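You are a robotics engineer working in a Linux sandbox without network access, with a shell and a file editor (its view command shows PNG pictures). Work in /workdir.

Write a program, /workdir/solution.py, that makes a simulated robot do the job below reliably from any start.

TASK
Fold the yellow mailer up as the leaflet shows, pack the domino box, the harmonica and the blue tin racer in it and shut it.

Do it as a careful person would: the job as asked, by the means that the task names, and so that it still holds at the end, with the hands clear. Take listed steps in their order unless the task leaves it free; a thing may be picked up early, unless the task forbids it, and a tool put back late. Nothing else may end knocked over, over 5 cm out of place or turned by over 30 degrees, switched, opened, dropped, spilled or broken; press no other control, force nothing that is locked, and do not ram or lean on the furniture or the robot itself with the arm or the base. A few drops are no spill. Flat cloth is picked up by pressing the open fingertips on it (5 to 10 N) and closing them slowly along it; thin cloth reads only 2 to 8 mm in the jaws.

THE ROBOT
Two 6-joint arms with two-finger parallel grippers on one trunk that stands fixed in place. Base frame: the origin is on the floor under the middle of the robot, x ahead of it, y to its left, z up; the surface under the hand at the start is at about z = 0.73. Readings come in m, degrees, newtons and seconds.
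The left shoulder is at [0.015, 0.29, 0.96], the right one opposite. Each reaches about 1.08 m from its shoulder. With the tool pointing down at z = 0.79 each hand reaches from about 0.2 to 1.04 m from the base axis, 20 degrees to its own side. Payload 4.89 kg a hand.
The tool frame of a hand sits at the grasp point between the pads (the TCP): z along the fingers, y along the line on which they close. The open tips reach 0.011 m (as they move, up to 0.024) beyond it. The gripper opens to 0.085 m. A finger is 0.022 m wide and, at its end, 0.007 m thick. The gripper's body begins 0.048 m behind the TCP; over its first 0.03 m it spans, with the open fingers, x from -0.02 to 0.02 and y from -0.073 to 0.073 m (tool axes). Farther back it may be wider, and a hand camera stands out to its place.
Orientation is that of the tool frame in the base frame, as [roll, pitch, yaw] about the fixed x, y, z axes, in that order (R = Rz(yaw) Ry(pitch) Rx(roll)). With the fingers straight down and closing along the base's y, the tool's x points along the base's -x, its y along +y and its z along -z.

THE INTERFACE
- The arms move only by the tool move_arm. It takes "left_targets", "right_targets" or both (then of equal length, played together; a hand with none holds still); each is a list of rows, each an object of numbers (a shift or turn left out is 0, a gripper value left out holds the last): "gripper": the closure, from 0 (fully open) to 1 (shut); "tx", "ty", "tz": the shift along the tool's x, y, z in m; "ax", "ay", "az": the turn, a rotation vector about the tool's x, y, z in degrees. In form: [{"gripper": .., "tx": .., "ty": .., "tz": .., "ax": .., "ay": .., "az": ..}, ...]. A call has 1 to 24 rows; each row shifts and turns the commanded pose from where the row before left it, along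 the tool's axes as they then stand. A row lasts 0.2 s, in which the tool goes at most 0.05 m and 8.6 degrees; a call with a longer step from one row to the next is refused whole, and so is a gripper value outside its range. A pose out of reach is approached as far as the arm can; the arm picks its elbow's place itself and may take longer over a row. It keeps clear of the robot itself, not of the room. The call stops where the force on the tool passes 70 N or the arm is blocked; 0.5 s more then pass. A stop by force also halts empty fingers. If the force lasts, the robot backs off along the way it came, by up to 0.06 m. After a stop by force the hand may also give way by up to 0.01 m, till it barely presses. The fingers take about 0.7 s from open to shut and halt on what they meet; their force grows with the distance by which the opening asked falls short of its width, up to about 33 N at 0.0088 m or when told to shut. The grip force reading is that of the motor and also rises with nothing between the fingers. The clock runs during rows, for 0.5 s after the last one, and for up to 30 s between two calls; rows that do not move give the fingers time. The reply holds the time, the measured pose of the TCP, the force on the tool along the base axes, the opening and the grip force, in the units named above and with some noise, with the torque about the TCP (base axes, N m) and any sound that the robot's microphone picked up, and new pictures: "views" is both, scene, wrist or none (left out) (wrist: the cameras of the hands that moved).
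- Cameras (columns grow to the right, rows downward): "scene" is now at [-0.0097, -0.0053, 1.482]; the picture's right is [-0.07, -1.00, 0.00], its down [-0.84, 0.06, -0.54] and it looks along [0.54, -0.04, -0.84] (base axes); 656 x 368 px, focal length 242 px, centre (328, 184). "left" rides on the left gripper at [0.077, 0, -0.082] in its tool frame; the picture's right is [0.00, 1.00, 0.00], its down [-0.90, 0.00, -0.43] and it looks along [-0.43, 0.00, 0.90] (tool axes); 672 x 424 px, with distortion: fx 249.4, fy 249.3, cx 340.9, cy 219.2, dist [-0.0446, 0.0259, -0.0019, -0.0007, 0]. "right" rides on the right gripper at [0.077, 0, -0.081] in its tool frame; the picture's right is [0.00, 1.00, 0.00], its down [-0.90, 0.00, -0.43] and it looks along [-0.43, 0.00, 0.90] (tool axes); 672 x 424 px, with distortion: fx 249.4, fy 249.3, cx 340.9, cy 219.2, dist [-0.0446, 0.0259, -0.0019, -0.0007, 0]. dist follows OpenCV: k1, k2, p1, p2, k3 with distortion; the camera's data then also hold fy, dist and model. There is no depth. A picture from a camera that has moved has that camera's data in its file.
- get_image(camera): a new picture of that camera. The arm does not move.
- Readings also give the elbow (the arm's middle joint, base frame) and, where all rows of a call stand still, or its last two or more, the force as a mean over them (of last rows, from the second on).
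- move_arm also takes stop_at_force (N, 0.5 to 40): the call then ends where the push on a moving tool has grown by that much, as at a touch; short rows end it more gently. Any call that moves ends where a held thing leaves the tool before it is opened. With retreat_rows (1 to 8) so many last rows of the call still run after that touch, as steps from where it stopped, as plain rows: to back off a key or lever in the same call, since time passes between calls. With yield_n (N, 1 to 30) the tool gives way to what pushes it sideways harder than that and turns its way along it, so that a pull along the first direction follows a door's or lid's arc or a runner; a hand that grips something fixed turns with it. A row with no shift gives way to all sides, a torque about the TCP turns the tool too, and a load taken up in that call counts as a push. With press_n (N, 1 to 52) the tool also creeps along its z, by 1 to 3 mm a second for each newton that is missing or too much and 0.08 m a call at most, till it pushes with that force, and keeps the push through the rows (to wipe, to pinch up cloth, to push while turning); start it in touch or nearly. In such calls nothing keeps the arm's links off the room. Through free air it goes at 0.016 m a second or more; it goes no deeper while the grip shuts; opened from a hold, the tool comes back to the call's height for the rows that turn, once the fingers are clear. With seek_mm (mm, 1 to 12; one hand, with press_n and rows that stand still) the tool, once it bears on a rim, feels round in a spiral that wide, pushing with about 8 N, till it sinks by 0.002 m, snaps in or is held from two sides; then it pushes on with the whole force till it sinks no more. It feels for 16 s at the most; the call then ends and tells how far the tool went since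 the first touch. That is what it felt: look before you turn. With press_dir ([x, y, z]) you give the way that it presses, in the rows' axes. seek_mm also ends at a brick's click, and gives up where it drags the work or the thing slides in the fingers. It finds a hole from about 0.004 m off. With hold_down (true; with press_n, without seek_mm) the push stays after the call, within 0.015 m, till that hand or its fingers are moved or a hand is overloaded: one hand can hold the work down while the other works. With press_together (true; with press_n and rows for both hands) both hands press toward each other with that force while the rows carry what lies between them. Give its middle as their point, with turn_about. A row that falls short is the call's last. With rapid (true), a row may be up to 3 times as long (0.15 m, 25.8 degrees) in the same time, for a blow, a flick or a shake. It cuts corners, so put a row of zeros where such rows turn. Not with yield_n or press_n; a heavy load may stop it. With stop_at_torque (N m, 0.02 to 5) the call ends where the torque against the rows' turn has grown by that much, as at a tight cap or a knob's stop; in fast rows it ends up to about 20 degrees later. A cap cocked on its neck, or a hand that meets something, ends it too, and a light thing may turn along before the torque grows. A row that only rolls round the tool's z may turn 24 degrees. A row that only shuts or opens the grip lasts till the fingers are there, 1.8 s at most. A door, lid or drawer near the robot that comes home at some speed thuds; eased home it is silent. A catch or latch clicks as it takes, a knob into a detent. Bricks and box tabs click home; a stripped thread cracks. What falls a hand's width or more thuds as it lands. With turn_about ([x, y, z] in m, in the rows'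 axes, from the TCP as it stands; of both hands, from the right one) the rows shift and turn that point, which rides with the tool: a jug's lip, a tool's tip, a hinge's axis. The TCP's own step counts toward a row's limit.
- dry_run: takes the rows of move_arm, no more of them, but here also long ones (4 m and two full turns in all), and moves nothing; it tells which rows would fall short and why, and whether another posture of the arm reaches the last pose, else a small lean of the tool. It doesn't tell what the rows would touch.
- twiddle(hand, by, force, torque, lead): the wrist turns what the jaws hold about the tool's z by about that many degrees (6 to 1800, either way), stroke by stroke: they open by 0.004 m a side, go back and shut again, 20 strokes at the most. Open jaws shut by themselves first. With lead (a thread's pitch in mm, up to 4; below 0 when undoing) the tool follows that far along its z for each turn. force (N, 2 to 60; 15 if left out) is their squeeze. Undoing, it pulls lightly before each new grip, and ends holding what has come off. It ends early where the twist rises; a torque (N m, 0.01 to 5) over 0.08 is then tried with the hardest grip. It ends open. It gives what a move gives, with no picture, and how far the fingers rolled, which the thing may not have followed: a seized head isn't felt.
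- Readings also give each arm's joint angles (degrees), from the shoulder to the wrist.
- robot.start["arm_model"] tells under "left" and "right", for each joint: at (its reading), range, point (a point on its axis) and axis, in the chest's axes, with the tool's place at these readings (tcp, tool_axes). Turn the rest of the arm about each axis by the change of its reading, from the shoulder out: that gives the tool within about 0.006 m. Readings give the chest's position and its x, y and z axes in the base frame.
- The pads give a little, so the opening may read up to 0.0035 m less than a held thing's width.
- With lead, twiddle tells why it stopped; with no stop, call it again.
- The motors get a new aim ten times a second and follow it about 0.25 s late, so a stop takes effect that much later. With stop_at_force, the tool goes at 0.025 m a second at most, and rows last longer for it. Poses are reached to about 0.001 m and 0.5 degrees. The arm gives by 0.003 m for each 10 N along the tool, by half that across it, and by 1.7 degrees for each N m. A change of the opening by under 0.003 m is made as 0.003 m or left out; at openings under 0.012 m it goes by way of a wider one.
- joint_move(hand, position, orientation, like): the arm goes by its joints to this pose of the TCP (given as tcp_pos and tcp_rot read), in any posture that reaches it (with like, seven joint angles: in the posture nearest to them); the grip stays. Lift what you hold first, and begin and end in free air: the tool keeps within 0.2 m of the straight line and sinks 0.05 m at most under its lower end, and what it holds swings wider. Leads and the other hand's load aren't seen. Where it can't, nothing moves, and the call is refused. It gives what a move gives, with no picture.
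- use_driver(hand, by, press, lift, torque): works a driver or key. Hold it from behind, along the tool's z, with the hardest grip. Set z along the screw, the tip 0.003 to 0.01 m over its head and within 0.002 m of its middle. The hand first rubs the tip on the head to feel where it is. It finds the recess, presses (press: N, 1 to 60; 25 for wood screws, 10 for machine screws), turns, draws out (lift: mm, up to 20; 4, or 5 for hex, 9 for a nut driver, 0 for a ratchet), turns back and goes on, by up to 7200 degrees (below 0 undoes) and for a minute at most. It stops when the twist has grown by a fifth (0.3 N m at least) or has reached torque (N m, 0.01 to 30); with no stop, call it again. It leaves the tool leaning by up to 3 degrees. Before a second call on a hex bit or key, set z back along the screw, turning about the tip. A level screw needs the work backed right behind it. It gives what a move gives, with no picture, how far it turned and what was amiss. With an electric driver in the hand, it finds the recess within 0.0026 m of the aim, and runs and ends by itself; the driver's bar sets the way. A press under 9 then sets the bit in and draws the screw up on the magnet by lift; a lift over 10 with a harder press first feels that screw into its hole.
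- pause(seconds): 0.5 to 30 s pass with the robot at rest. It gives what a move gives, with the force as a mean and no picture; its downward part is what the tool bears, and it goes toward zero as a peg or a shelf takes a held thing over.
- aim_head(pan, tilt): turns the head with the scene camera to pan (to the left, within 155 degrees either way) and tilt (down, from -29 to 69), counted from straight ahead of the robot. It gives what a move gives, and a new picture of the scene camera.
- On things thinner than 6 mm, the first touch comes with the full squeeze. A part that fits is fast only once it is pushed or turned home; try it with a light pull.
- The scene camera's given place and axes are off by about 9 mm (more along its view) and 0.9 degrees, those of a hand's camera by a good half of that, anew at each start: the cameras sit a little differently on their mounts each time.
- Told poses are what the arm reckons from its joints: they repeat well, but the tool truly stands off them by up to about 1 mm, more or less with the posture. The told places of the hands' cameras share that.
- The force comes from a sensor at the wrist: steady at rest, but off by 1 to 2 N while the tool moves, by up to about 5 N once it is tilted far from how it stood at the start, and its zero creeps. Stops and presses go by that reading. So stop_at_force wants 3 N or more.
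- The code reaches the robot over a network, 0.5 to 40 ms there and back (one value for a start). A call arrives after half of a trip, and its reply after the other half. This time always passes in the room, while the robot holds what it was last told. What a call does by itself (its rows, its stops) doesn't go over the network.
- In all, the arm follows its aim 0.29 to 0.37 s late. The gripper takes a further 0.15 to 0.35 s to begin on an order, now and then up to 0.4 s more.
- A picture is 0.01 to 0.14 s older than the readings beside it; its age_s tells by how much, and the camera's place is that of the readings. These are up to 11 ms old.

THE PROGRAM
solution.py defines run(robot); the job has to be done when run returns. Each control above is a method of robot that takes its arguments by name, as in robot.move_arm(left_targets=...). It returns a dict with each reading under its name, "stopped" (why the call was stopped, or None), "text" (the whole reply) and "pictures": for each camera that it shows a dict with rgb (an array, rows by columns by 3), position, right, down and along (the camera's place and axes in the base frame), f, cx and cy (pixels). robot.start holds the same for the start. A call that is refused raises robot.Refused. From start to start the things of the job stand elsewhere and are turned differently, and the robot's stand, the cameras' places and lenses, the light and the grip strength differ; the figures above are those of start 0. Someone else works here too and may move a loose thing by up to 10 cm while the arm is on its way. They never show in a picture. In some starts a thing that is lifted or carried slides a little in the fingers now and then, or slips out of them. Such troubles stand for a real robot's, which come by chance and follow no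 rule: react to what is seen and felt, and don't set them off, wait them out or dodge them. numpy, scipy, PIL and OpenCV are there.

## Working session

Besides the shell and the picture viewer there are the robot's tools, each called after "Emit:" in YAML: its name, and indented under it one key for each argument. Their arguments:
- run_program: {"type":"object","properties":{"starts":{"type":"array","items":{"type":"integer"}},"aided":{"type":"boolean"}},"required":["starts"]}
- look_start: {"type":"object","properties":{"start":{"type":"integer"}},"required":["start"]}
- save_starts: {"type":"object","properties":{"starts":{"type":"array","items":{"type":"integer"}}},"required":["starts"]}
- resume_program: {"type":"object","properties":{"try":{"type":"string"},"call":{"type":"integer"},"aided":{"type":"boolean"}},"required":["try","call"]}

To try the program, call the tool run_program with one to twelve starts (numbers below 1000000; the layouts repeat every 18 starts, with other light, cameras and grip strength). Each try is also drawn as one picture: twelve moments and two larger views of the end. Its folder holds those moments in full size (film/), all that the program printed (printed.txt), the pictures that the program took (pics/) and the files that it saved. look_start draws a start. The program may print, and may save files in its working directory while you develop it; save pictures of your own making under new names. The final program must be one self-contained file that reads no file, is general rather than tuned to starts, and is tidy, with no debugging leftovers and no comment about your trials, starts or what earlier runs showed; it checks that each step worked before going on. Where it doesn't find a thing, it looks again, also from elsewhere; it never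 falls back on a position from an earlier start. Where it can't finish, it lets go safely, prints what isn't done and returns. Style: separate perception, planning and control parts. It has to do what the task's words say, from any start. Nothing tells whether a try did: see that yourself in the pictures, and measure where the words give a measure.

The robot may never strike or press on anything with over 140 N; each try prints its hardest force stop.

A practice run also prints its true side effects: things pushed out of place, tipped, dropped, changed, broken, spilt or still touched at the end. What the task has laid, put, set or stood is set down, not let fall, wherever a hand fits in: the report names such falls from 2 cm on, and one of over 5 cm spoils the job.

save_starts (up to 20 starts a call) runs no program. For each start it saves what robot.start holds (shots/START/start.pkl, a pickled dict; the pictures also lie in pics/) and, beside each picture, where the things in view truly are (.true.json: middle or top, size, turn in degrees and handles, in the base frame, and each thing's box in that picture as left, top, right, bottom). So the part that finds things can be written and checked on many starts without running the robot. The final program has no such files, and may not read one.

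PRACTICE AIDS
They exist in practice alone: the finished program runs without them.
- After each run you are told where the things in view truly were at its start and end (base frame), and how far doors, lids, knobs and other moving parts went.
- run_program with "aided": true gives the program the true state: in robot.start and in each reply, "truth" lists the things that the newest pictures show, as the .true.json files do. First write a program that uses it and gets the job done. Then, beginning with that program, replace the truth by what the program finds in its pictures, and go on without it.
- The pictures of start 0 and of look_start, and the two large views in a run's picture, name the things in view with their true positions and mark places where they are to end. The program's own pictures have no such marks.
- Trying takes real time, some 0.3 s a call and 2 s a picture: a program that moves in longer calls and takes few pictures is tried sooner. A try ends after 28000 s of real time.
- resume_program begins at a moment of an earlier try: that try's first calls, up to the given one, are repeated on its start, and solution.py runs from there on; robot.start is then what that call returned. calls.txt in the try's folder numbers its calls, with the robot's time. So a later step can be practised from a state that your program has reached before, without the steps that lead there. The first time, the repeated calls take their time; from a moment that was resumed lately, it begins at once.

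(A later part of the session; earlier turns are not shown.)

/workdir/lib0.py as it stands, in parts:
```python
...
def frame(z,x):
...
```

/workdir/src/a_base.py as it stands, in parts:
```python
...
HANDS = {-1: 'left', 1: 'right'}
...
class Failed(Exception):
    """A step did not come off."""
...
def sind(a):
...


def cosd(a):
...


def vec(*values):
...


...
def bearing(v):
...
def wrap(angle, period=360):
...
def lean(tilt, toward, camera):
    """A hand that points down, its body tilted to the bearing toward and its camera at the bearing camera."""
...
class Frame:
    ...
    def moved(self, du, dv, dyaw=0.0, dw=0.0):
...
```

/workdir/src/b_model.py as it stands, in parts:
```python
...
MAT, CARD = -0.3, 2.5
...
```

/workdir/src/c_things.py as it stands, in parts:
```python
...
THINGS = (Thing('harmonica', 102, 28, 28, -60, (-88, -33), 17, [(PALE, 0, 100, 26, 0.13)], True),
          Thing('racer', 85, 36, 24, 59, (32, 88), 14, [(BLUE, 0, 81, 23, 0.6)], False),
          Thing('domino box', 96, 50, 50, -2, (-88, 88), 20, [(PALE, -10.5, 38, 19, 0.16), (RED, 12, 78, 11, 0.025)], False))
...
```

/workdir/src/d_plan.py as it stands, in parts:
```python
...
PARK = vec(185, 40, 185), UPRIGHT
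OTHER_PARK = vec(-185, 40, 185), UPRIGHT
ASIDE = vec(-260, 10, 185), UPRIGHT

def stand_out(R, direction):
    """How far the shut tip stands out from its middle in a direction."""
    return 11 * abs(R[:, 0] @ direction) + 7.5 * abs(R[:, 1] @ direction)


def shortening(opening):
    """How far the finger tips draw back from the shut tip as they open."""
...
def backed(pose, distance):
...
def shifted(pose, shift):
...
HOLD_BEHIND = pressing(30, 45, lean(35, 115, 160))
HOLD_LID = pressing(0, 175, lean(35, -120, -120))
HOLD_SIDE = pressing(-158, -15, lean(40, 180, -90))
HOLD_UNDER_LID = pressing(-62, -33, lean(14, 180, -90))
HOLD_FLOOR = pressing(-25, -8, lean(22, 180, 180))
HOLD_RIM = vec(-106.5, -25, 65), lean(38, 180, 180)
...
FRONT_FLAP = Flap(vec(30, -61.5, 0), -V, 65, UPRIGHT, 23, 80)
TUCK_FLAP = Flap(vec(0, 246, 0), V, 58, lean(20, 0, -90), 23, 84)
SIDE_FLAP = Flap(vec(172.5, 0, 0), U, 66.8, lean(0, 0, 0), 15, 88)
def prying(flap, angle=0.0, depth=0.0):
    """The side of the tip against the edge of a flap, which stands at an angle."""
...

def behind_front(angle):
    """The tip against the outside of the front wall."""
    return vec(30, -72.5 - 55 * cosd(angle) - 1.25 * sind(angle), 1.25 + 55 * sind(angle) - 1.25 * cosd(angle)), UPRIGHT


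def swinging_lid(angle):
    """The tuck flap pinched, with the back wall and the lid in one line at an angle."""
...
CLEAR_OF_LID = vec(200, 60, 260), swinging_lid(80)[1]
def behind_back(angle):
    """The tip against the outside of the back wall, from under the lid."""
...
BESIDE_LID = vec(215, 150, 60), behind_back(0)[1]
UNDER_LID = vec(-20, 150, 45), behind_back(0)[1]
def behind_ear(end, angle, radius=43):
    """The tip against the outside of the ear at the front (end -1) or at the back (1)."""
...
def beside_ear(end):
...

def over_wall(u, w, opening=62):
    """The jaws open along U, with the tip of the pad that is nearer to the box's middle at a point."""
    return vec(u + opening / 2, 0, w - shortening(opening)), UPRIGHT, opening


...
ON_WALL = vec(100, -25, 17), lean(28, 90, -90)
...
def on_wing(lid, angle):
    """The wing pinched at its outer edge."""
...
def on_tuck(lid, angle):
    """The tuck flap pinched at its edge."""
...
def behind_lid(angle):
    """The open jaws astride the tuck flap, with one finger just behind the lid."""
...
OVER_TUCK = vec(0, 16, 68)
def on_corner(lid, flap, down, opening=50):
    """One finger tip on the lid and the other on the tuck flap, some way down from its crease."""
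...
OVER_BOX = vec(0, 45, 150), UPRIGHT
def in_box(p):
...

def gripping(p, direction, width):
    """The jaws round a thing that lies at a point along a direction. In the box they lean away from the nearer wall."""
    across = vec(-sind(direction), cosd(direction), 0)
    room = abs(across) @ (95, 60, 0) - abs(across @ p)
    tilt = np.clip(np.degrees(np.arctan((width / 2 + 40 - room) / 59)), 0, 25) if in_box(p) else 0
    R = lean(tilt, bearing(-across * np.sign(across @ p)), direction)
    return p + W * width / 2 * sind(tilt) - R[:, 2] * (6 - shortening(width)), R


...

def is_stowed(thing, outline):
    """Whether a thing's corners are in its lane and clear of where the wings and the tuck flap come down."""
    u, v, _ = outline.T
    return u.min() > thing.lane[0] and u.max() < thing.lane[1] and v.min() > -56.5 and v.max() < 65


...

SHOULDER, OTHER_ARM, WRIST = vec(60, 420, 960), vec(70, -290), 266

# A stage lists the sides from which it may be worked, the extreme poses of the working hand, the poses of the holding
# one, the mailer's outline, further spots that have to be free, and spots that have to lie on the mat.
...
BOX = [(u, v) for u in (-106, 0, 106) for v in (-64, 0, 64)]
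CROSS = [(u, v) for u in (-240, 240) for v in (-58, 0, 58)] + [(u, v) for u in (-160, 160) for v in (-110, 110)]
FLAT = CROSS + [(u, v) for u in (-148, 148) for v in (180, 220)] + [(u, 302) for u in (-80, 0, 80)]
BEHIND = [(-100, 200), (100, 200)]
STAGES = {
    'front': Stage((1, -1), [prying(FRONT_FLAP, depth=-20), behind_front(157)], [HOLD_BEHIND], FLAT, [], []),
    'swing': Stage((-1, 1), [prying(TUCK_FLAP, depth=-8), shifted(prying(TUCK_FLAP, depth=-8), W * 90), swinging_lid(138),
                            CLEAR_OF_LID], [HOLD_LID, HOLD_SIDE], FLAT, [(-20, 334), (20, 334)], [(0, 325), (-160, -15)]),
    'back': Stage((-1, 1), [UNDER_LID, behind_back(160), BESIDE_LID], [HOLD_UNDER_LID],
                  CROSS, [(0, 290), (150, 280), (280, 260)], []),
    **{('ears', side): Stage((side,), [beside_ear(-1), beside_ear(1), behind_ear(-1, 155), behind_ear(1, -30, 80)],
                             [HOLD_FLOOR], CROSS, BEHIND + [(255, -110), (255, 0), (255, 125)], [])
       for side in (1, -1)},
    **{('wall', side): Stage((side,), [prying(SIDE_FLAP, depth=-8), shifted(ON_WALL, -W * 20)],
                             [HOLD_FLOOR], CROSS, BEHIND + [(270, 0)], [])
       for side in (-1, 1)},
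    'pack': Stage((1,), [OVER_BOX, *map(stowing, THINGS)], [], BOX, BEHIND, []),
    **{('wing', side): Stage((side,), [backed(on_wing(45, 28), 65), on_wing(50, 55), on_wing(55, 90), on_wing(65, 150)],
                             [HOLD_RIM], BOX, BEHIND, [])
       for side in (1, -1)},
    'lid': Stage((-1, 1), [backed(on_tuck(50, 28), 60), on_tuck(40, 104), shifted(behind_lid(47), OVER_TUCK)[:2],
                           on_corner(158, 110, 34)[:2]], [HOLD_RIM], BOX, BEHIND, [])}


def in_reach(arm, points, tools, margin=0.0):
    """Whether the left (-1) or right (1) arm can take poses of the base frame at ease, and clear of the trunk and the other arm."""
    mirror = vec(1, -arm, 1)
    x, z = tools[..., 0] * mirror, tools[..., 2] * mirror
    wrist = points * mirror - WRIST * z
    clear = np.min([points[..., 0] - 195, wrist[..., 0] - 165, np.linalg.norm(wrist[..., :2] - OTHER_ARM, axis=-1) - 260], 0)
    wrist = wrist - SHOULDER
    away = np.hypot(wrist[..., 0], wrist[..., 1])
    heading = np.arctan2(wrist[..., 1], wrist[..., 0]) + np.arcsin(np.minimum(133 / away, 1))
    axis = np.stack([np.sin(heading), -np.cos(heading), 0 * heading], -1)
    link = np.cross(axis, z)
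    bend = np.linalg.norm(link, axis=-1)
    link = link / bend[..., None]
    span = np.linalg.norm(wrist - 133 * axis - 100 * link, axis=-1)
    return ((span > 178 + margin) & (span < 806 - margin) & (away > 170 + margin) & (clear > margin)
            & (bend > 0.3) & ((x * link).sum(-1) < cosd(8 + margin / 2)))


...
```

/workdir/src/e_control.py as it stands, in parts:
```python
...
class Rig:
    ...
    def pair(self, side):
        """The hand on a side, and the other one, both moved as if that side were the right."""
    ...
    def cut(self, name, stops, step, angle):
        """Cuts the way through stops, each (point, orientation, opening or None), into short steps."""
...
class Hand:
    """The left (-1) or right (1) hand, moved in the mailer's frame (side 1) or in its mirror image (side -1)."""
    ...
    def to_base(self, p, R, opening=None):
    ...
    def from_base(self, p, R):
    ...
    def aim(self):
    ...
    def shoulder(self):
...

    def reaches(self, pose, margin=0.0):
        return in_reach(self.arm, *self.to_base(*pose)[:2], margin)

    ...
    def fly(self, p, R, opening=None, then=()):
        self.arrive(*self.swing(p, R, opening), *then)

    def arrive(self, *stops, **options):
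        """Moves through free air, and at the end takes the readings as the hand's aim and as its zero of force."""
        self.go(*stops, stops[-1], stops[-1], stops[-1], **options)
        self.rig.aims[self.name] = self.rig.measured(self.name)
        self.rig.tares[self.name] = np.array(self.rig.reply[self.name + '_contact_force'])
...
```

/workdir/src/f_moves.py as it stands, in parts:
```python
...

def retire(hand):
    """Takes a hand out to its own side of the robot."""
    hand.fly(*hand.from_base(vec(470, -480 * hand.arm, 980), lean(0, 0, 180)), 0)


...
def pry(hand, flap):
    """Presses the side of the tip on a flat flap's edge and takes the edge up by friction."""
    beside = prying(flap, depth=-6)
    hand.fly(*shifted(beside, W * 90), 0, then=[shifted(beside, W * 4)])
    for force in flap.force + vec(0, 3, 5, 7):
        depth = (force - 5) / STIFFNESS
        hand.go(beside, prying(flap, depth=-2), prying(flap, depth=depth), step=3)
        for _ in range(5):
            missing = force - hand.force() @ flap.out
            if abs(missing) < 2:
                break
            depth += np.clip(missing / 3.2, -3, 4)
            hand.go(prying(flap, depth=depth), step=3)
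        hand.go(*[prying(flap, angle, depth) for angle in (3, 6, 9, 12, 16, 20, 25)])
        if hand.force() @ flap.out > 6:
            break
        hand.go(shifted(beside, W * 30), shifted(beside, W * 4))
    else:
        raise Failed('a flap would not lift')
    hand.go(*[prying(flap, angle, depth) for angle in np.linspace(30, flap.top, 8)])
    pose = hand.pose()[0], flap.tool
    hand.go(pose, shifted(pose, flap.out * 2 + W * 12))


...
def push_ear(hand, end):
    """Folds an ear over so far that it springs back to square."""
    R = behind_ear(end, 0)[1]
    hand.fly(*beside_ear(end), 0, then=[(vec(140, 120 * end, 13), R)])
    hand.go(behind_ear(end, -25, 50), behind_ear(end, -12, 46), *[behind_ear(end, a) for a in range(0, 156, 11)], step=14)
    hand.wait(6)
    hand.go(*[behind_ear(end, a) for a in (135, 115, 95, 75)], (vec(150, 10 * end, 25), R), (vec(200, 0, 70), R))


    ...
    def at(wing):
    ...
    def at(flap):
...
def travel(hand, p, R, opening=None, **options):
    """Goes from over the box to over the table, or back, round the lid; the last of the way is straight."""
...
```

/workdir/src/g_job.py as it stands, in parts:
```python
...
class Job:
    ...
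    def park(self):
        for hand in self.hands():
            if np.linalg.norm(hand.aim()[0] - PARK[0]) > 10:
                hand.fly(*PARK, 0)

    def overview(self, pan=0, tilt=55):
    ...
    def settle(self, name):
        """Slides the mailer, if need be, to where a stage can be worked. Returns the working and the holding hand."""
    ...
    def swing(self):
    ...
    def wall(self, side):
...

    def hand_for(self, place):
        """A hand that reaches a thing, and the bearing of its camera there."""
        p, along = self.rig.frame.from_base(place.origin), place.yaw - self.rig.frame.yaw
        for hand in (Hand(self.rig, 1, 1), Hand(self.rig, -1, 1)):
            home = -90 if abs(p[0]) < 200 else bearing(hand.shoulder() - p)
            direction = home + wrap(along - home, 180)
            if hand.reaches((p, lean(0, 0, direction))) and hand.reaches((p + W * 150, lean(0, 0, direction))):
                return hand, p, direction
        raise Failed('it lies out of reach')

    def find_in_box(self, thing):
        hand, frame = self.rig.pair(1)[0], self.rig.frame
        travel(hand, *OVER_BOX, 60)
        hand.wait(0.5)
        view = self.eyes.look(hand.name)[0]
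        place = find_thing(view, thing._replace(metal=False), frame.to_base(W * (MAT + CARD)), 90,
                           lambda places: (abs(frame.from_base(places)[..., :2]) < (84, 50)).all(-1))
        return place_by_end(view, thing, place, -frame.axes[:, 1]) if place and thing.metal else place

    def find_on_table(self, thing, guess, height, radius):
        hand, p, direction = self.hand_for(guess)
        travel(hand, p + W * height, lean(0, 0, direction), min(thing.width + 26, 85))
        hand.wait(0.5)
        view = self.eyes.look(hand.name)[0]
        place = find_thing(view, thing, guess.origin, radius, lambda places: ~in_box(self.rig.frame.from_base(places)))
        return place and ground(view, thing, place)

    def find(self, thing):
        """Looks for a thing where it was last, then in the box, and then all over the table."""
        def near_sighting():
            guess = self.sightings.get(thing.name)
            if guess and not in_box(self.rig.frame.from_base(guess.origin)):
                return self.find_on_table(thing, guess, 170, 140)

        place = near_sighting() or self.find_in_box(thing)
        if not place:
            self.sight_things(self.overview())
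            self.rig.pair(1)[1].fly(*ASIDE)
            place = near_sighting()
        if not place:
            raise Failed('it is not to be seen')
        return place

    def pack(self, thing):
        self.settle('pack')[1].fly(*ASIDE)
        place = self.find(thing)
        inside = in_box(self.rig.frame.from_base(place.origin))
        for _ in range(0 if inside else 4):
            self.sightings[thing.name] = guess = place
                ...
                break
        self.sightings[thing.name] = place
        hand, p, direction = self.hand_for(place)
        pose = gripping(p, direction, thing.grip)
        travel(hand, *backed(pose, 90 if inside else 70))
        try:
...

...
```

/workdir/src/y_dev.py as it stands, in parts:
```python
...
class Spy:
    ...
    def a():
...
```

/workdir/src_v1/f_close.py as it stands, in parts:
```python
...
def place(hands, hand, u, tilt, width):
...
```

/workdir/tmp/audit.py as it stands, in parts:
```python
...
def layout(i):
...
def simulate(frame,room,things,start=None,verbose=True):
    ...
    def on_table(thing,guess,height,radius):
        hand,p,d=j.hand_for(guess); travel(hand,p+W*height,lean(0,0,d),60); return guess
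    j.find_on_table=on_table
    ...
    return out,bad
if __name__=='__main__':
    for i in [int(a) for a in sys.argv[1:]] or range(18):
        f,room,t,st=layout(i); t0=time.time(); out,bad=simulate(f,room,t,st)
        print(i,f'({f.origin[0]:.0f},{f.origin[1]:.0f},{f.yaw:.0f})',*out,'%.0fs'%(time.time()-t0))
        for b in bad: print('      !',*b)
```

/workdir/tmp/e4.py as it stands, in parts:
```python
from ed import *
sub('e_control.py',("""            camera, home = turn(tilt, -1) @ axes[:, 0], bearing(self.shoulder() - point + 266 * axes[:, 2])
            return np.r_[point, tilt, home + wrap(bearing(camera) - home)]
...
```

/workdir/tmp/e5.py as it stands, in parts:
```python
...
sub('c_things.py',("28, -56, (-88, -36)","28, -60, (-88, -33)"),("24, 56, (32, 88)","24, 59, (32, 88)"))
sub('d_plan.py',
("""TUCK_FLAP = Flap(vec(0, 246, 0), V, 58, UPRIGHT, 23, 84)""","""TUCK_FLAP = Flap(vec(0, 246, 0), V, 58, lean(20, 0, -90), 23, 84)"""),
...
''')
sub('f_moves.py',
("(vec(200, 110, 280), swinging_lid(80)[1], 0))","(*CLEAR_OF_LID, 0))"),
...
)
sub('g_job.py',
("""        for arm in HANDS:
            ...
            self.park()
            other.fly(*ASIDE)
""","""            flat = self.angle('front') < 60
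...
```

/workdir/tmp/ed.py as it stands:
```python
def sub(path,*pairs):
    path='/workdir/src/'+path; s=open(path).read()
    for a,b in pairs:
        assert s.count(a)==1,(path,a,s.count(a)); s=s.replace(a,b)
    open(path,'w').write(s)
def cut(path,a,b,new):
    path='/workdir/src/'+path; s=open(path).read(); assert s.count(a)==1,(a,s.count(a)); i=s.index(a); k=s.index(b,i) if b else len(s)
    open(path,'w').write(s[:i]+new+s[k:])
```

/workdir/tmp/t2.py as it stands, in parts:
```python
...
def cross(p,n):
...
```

```bash
cd /workdir/tmp; cat > e6.py <<'E'
from ed import *
sub('d_plan.py',("SHOULDER, OTHER_ARM, WRIST = vec(60, 420, 960), vec(70, -290), 266","SHOULDER, WRIST, UPPER_ARM, FOREARM = vec(60, 420, 960), 266, 425, 392"),
("[beside_ear(-1), beside_ear(1), behind_ear(-1, 155), behind_ear(1, -30, 80)],","[*map(beside_ear, (-1, 1)), *map(before_ear, (-1, 1)), behind_ear(-1, 155)],"),
("def over_wall(","def before_ear(end):\n    return vec(140, 120 * end, 13), behind_ear(end, 0)[1]\n\n\ndef over_wall("))
sub('f_moves.py',("then=[(vec(140, 120 * end, 13), R)])","then=[before_ear(end)])"))
cut('d_plan.py','def in_reach',None,'''class Posture:
    """How the left (-1) or right (1) arm takes poses of the base frame, and the mm that it has to spare in them."""

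    def __init__(self, arm, points, tools):
        mirror = vec(1, -arm, 1)
        x, z = tools[..., 0] * mirror, tools[..., 2] * mirror
        wrist = points * mirror - WRIST * z - SHOULDER
        away = np.hypot(wrist[..., 0], wrist[..., 1])
        heading = np.arctan2(wrist[..., 1], wrist[..., 0]) + np.arcsin(np.minimum(133 / away, 1))
        axis = np.stack([np.sin(heading), -np.cos(heading), 0 * heading], -1)
        bend = np.linalg.norm(np.cross(axis, z), axis=-1)
        link = np.cross(axis, z) / bend[..., None]
        line = wrist - 133 * axis - 100 * link
        span = np.linalg.norm(line, axis=-1)
        roll = np.degrees(np.arccos(np.clip((x * link).sum(-1), -1, 1)))
        rise = (np.arcsin(line[..., 2] / span)
                + np.arccos(np.clip((UPPER_ARM ** 2 - FOREARM ** 2 + span ** 2) / (2 * UPPER_ARM * span), -1, 1)))
        self.wrist, self.shoulder = (SHOULDER + wrist) * mirror, (SHOULDER + 138 * axis) * mirror
        self.upper = (np.cross(W, axis) * np.cos(rise)[..., None] + W * np.sin(rise)[..., None]) * mirror
        self.spare = np.min([span - 178, 806 - span, away - 170, 300 * bend - 90, 2 * roll - 16,
                             points[..., 0] - 195, self.wrist[..., 0] - 165], 0)

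    def room(self, other):
        """The mm to spare between this arm's wrist and the other one's upper arm."""
        offset = self.wrist - other.shoulder
        along = np.clip((offset * other.upper).sum(-1, keepdims=True), 0, UPPER_ARM)
        return np.linalg.norm(offset - along * other.upper, axis=-1) - 135


class Places:
    """The frames to which the mailer might be slid, nearest first."""

    def __init__(self, frame, room):
        shifts = np.arange(-240, 241, 12.0)
        moves = np.stack(np.meshgrid(shifts, shifts, np.arange(-50, 51, 5.0)), -1).reshape(-1, 3)
        self.frame, self.room = frame, room
        self.moves = moves[np.argsort(self.cost(moves), kind='stable')]

    @staticmethod
    def cost(moves):
        return np.linalg.norm(moves * (1, 1, 2.5), axis=-1)

    def frames(self, moves):
        return (self.frame.to_base(moves * (1, 1, 0)),
                Rotation.from_rotvec(W * (self.frame.yaw + moves[:, 2:]), degrees=True).as_matrix())

    def least(self, distances, moves, points):
        origins, axes = self.frames(moves)
        return np.min([self.room.at(distances, origins + axes @ vec(u, v, 0)) for u, v in points], 0)

    def postures(self, moves, arm, side, poses):
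        (origins, axes), mirror = self.frames(moves), vec(side, 1, 1)
        return [Posture(arm, origins + axes @ (p * mirror), axes @ (R * mirror[:, None])) for p, R in poses]

    def spare(self, moves, stage, side):
        """The mm that moves leave to spare for working a stage from a side."""
        spots, bases = ([(u * side, v) for u, v in points] for points in (stage.spots, stage.bases))
        workers = self.postures(moves, side, side, stage.work + [PARK])
        holders = self.postures(moves, -side, side, [*stage.hold, *[backed(pose, 110) for pose in stage.hold], OTHER_PARK])
        return np.min([self.least(self.room.space, moves, stage.outline + spots) - 8,
                       2 * self.least(self.room.support, moves, BOX + bases) - 8,
                       *[posture.spare for posture in workers + holders],
                       *[np.minimum(one.room(other), other.room(one)) for one in workers for other in holders]], 0)

    def spare_in_tow(self, moves, arm, grip):
        """The mm that an arm has to spare in making moves with a grip on the mailer."""
        other = Posture(-arm, *retired(-arm))
        return np.min([np.minimum(posture.spare, posture.room(other)) for part in (0, 1)
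                       for posture in self.postures(moves * part, arm, arm, [grip, shifted(grip, W * 100)])], 0)

    def side_for(self, stage, margin):
        """The side from which a stage can be worked as the mailer lies, or None."""
        return next((side for side in stage.sides if self.spare(self.moves[:1], stage, side)[0] > margin), None)

    def best(self, stages, grip, least):
        """The shortest move that suits the first stage and as many of those after it as can be, and the arm to make it."""
        outline = stages[0].outline
        clear = min(self.least(self.room.space, self.moves[:1], outline)[0], 6) - 1
        moves = self.moves[self.least(self.room.support, self.moves, BOX) > 4]
        for part in (0.25, 0.5, 0.75):
            moves = moves[self.least(self.room.space, moves * part, outline) > clear]
        moves = moves[np.max([self.spare_in_tow(moves, arm, grip) for arm in HANDS], 0) > 0]
        for margin in (least + 10, least + 4):
            choice, best = moves, None
            for stage in stages:
                choice = choice[np.max([self.spare(choice, stage, side) for side in stage.sides], 0) > margin]
                if not len(choice) or best is not None and self.cost(choice[0]) > self.cost(best) + 40:
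                    break
                best = choice[0]
            if best is not None:
                return best, max(HANDS, key=lambda arm: self.spare_in_tow(best[None], arm, grip)[0])
        return None, None
''')
sub('d_plan.py',("def stand_out(",'''def retired(arm):
    """A pose of the base frame, out at an arm's own side."""
    return vec(470, -480 * arm, 980), lean(0, 0, 180)


def stand_out('''))
sub('f_moves.py',('''def retire(hand):
    """Takes a hand out to its own side of the robot."""
    hand.fly(*hand.from_base(vec(470, -480 * hand.arm, 980), lean(0, 0, 180)), 0)''','''def retire(hand):
    hand.fly(*hand.from_base(*retired(hand.arm)), 0)'''))
sub('e_control.py',("""    def reaches(self, pose, margin=0.0):
        return in_reach(self.arm, *self.to_base(*pose)[:2], margin)""","""    def spare(self, *poses):
        return min(Posture(self.arm, *self.to_base(*pose)[:2]).spare for pose in poses)"""))
cut('g_job.py','    def hand_for','    def find_in_box','''    def hand_for(self, place):
        """The hand on a thing's side of the mailer, where the thing lies for it, and the bearing of its camera there."""
        p, along = self.rig.frame.from_base(place.origin), place.yaw - self.rig.frame.yaw
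        hand = Hand(self.rig, 1 if p[0] > -150 else -1, 1)
        direction = (home := -90 if in_box(p) else bearing(hand.shoulder() - p)) + wrap(along - home, 180)
        print(p, place.origin, hand.spare((p, lean(0, 0, direction)), (p + W * 170, lean(0, 0, direction))))
        return hand, p, direction

''')
E
python3 e6.py; python3 audit.py | grep -v '^\[.*\] [0-9][0-9]\+\.'
```

```text
0 (381,152,-102) 2>(379,201,-97) 1s
1 (377,96,-67) 4>(399,106,-57) 5>(419,119,-92) 1s
2 (405,199,-100) 0s
3 (434,201,-104) 0s
4 (518,147,-84) 2>(494,145,-94) 1s
5 (407,249,-53) 2>(407,249,-43) 4>(456,302,-73) 11>(462,241,-73) 1s
6 (450,102,-93) 0s
7 (412,45,-75) 5>(435,51,-90) 1s
8 (424,93,-80) 5>(436,95,-90) 1s
[431.2 -20.4   8. ] [ 287. -295.  738.] -47.924855605214134
[431.2 -20.4   8. ] [ 287. -295.  738.] -47.924855605214134
[431.2 -20.4   8. ] [ 287. -295.  738.] -47.924855605214134
9 (360,115,-83) 5>(370,129,-98) 1s
      ! 8 minspan 132.10 pick:7 r
10 (396,203,-102) 2>(408,200,-112) 1s
11 (429,98,-99) 4>(443,108,-94) 1s
12 (502,194,-91) 0s
13 (405,188,-69) 5>(416,192,-89) 1s
14 (439,214,-91) 0s
15 (346,203,-74) 2>(378,224,-89) 4>(389,260,-89) 11>(390,224,-99) 1s
16 (688,219,-130) 2:there is no place within reach to work on the mailer 0s
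      ! 2 none
17 (414,98,-88) 2>(401,121,-78) 5>(411,135,-93) 1s
```

```bash
cd /workdir/tmp; cat > e7.py <<'E'
from ed import *
cut('d_plan.py','def gripping(','def is_stowed','''def off_wall(p, direction, width):
    """The hand over a thing that lies in the box along a direction, leaning away from the nearer wall."""
    across = vec(-sind(direction), cosd(direction), 0)
    room = abs(across) @ (95, 60, 0) - abs(across @ p)
    tilt = np.clip(np.degrees(np.arctan((width / 2 + 40 - room) / 59)), 0, 25)
    return lean(tilt, bearing(-across * np.sign(across @ p)), direction)


def gripping(p, R, width):
    """The jaws round a thing that lies at a point."""
    return p + W * width / 2 * abs(R[2, 1]) - R[:, 2] * (6 - shortening(width)), R


def stowing(thing):
    p = vec(thing.slot, 3, MAT + CARD)
    return gripping(p, off_wall(p, -90, thing.grip), thing.grip)


''')
cut('g_job.py','    def hand_for','    def find_in_box','''    def hand_for(self, thing, place):
        """The hand on a thing's side of the mailer, and the most upright pose in which it reaches round the thing."""
        p, along = self.rig.frame.from_base(place.origin), place.yaw - self.rig.frame.yaw
        hand = Hand(self.rig, 1 if p[0] > -150 else -1, 1)
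        if in_box(p):
            return hand, gripping(p, off_wall(p, wrap(along + 90, 180) - 90, thing.grip), thing.grip)
        home = bearing(hand.shoulder() - p)
        for tilt in (0, -6, 6, -12, 12, -18, 18, -24, 24):
            pose = gripping(p, lean(tilt, home, home + wrap(along - home, 180)), thing.grip)
            if hand.spare(pose, shifted(pose, W * 170)) > -8:
                return hand, pose
        raise Failed('it lies out of reach')

''')
sub('g_job.py',("""        hand, p, direction = self.hand_for(guess)
        travel(hand, p + W * height, lean(0, 0, direction), min(thing.width + 26, 85))
""","""        hand, pose = self.hand_for(thing, guess)
        self.rig.pair(hand.arm)[1].fly(*ASIDE)
        travel(hand, *backed(pose, height), min(thing.width + 26, 85))
"""),("""        hand, p, direction = self.hand_for(place)
        pose = gripping(p, direction, thing.grip)
""","""        hand, pose = self.hand_for(thing, place)
"""))
s=open('audit.py').read()
s=s.replace("hand,p,d=j.hand_for(guess); travel(hand,p+W*height,lean(0,0,d),60); return guess","hand,pose=j.hand_for(thing,guess); j.rig.pair(hand.arm)[1].fly(*ASIDE); travel(hand,*backed(pose,height),60); return guess")
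open('audit.py','w').write(s)
E
python3 e7.py; python3 audit.py 9; cat > t18.py <<'E'
from audit import *
f,room,t,st=layout(16); P=Places(f,room); st=STAGES['swing']
for side in (1,-1):
    m=P.moves; sp=P.spare(m,st,side); i=sp.argmax(); print(side,m[i],sp[i])
    for mv in (m[:1],m[i:i+1]):
        w=P.postures(mv,side,side,st.work+[PARK]); h=P.postures(mv,-side,side,[*st.hold,*[backed(p,110) for p in st.hold],OTHER_PARK])
        print(' w',np.array([x.spare[0] for x in w]),'h',np.array([x.spare[0] for x in h]),'pair',np.array([[min(a.room(b)[0],b.room(a)[0]) for b in h] for a in w]).min(1),
          'space',P.least(room.space,mv,st.outline+st.spots),'sup',P.least(room.support,mv,BOX+[(u*side,v) for u,v in st.bases]))
E
python3 t18.py
```

```text
9 (360,115,-83) 5>(370,129,-98) 1s
1 [24. 24.  0.] 3.8274989058921847
 w [ 16.3  12.   92.5 206.8 162.2] h [165.   70.1 161.7   9.5 100.4] pair [426.4 443.5  -0.8 209.4 161.1] space [28.9] sup [34.6]
 w [ 26.8  22.4 118.4 206.  180.6] h [167.   69.6 163.6  11.   93.2] pair [415.5 436.    3.8 228.2 176.4] space [13.] sup [60.5]
-1 [84. 24. 50.] 4.4032539801588655
 w [-81.1 -89.5  54.1  -6.9 100.4] h [ 79.  194.7 118.4 199.3 162.2] pair [ 50.4  43.2 343.4 136.9 225.6] space [28.9] sup [34.6]
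 w [ 11.2   4.4 203.  155.5 210. ] h [ 83.  139.9 148.9 141.3 113. ] pair [179.2 187.6 204.9 455.1 411.1] space [19.2] sup [16.5]
```

```bash
cd /workdir/tmp; cat > e8.py <<'E'
from ed import *
cut('d_plan.py','# A stage lists','BOX = ','''# A stage lists the sides from which it may be worked, its phases, the mailer's outline, further spots that have to be
# free, and spots that have to lie on the mat. A phase is the holding hand's pose and the working hand's extreme poses.
Stage = namedtuple('Stage', 'sides phases outline spots bases')
''')
cut('d_plan.py','STAGES = {','class Posture','''STAGES = {
    'front': Stage((1, -1), [(HOLD_BEHIND, prying(FRONT_FLAP, depth=-20), behind_front(157))], FLAT, [], []),
    'swing': Stage((-1, 1), [(HOLD_LID, prying(TUCK_FLAP, depth=-8), shifted(prying(TUCK_FLAP, depth=-8), W * 90)),
                             (HOLD_SIDE, swinging_lid(138), CLEAR_OF_LID)],
                   FLAT, [(-20, 334), (20, 334)], [(0, 325), (-160, -15)]),
    'back': Stage((-1, 1), [(HOLD_UNDER_LID, UNDER_LID, behind_back(160), BESIDE_LID)],
                  CROSS, [(0, 290), (150, 280), (280, 260)], []),
    **{('ears', side): Stage((side,), [(HOLD_FLOOR, *map(beside_ear, (-1, 1)), *map(before_ear, (-1, 1)), behind_ear(-1, 155))],
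                             CROSS, BEHIND + [(255, -110), (255, 0), (255, 125)], [])
       for side in (1, -1)},
    **{('wall', side): Stage((side,), [(HOLD_FLOOR, prying(SIDE_FLAP, depth=-8), shifted(ON_WALL, -W * 20))],
                             CROSS, BEHIND + [(270, 0)], [])
       for side in (-1, 1)},
    'pack': Stage((1,), [(ASIDE, OVER_BOX, *map(stowing, THINGS))], BOX, BEHIND, []),
    **{('wing', side): Stage((side,), [(HOLD_RIM, backed(on_wing(45, 28), 65), on_wing(50, 55), on_wing(55, 90), on_wing(65, 150))],
                             BOX, BEHIND, [])
       for side in (1, -1)},
    'lid': Stage((-1, 1), [(HOLD_RIM, backed(on_tuck(50, 28), 60), on_tuck(40, 104), shifted(behind_lid(47), OVER_TUCK)[:2],
                            on_corner(158, 110, 34)[:2])], BOX, BEHIND, [])}


''')
cut('d_plan.py',"        workers = self.postures(","    def spare_in_tow",'''        spares = [self.least(self.room.space, moves, stage.outline + spots) - 8,
                  2 * self.least(self.room.support, moves, BOX + bases) - 8]
        for hold, *work in stage.phases:
            workers = self.postures(moves, side, side, [*work, PARK])
            holders = self.postures(moves, -side, side, [hold, backed(hold, 110), OTHER_PARK])
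            spares += [posture.spare for posture in workers + holders]
            spares += [np.minimum(one.room(other), other.room(one)) for one in workers for other in holders]
        return np.min(spares, 0)

''')
s=open('audit.py').read()
s=s[:s.index("if __name__")]+'''if __name__=='__main__':
    N=int(os.environ.get('N',0)); rng=np.random.default_rng(1)
    for i in [int(a) for a in sys.argv[1:]] or range(18):
        f,room,t,st=layout(i)
        for k in range(N+1):
            g=f.moved(*rng.normal(size=3)*(S,S,S/4)) if k else f
            out,bad=simulate(g,room,t,st)
            if bad or not k: print(i,f'({g.origin[0]:.0f},{g.origin[1]:.0f},{g.yaw:.0f})',*out)
            for b in bad: print('      !',*b)
'''
s=s.replace("AFTER=[","S=float(os.environ.get('S',8))\nAFTER=[")
open('audit.py','w').write(s)
E
python3 e8.py; (N=6 python3 audit.py 0 1 2 3 4 5 6 7 8 > a1.txt &  N=6 python3 audit.py 9 10 11 12 13 14 15 16 17 > a2.txt; wait); cat a1.txt a2.txt
```

```text
0 (381,152,-102) 2>(379,201,-97)
1 (377,96,-67) 4>(399,106,-57) 5>(419,119,-92)
2 (405,199,-100)
3 (434,201,-104)
4 (518,147,-84) 2>(494,145,-94)
5 (407,249,-53) 2>(407,249,-43) 4>(456,302,-73) 11>(462,241,-73)
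6 (450,102,-93)
7 (412,45,-75) 5>(435,51,-90)
8 (424,93,-80) 5>(436,95,-90)
9 (360,115,-83) 5>(370,129,-98)
10 (396,203,-102)
10 (386,227,-102)
      ! 1 gap -7 pry:3 upper w3
11 (429,98,-99) 4>(443,108,-94)
12 (502,194,-91)
13 (405,188,-69) 5>(416,192,-89)
14 (439,214,-91)
15 (346,203,-74) 2>(378,224,-89) 4>(389,260,-89) 11>(390,224,-99)
15 (340,197,-73) 2>(394,264,-88) 11>(419,229,-83)
      ! 1 x 158.89 push_front:2 r
16 (688,219,-130) 2>(680,210,-130) 4>(697,211,-130) 5>(690,202,-110) 8>(670,183,-110) 11>(631,108,-65)
17 (414,98,-88) 2>(401,121,-78) 5>(411,135,-93)
```

```bash
cd /workdir/tmp; python3 - <<'E'
from ed import *
sub('d_plan.py',("[(HOLD_BEHIND, prying(FRONT_FLAP, depth=-20), behind_front(157))], FLAT, [], []),","[(HOLD_BEHIND, *prying_from_above(FRONT_FLAP), behind_front(157))], FLAT, [], []),"),
("""[(HOLD_LID, prying(TUCK_FLAP, depth=-8), shifted(prying(TUCK_FLAP, depth=-8), W * 90)),
                             (HOLD_SIDE,""","""[(HOLD_LID, *prying_from_above(TUCK_FLAP)), (HOLD_SIDE,"""),
("[(HOLD_FLOOR, prying(SIDE_FLAP, depth=-8), shifted","[(HOLD_FLOOR, *prying_from_above(SIDE_FLAP), shifted"),
("def behind_front(","def prying_from_above(flap):\n    return [shifted(prying(flap, depth=-6), W * height) for height in (90, 4)]\n\n\ndef behind_front("))
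sub('f_moves.py',("""    beside = prying(flap, depth=-6)
    hand.fly(*shifted(beside, W * 90), 0, then=[shifted(beside, W * 4)])
""","""    (above, near), beside = prying_from_above(flap), prying(flap, depth=-6)
    hand.fly(*above, 0, then=[near])
"""),("shifted(beside, W * 30), shifted(beside, W * 4))","shifted(beside, W * 30), near)"))
sub('g_job.py',("self.settle('pack')[1].fly(*ASIDE)","self.settle('pack')"),
("""        hand, frame = self.rig.pair(1)[0], self.rig.frame
""","""        (hand, other), frame = self.rig.pair(1), self.rig.frame
        other.fly(*ASIDE)
"""),("""            self.rig.pair(1)[1].fly(*ASIDE)
            place = near""","""            place = near"""))
sub('e_control.py',("""        self.arrive(*self.swing(p, R, opening), *then)
""","""        self.arrive(*self.swing(p, R, opening), *then)

    def wait_at(self, p, R):
        if np.linalg.norm(self.aim()[0] - p) > 10:
            self.fly(p, R, 0)
"""))
sub('g_job.py',("""            if np.linalg.norm(hand.aim()[0] - PARK[0]) > 10:
                hand.fly(*PARK, 0)
""","""            hand.wait_at(*PARK)
"""),("other.fly(*ASIDE)","other.wait_at(*ASIDE)"),("[1].fly(*ASIDE)","[1].wait_at(*ASIDE)"))
E
python3 audit.py 0 9 10 15 16; cd ..; echo "run=dev()" | ./mk.sh
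```

```text
0 (381,152,-102) 2>(379,201,-97)
9 (360,115,-83) 5>(370,129,-98)
10 (396,203,-102) 1>(422,209,-92)
15 (346,203,-74) 2>(378,224,-89) 4>(389,260,-89) 11>(390,224,-99)
16 (688,219,-130) 2>(680,210,-130) 4>(697,211,-130) 5>(690,202,-110) 8>(670,183,-110) 11>(631,108,-65)
```

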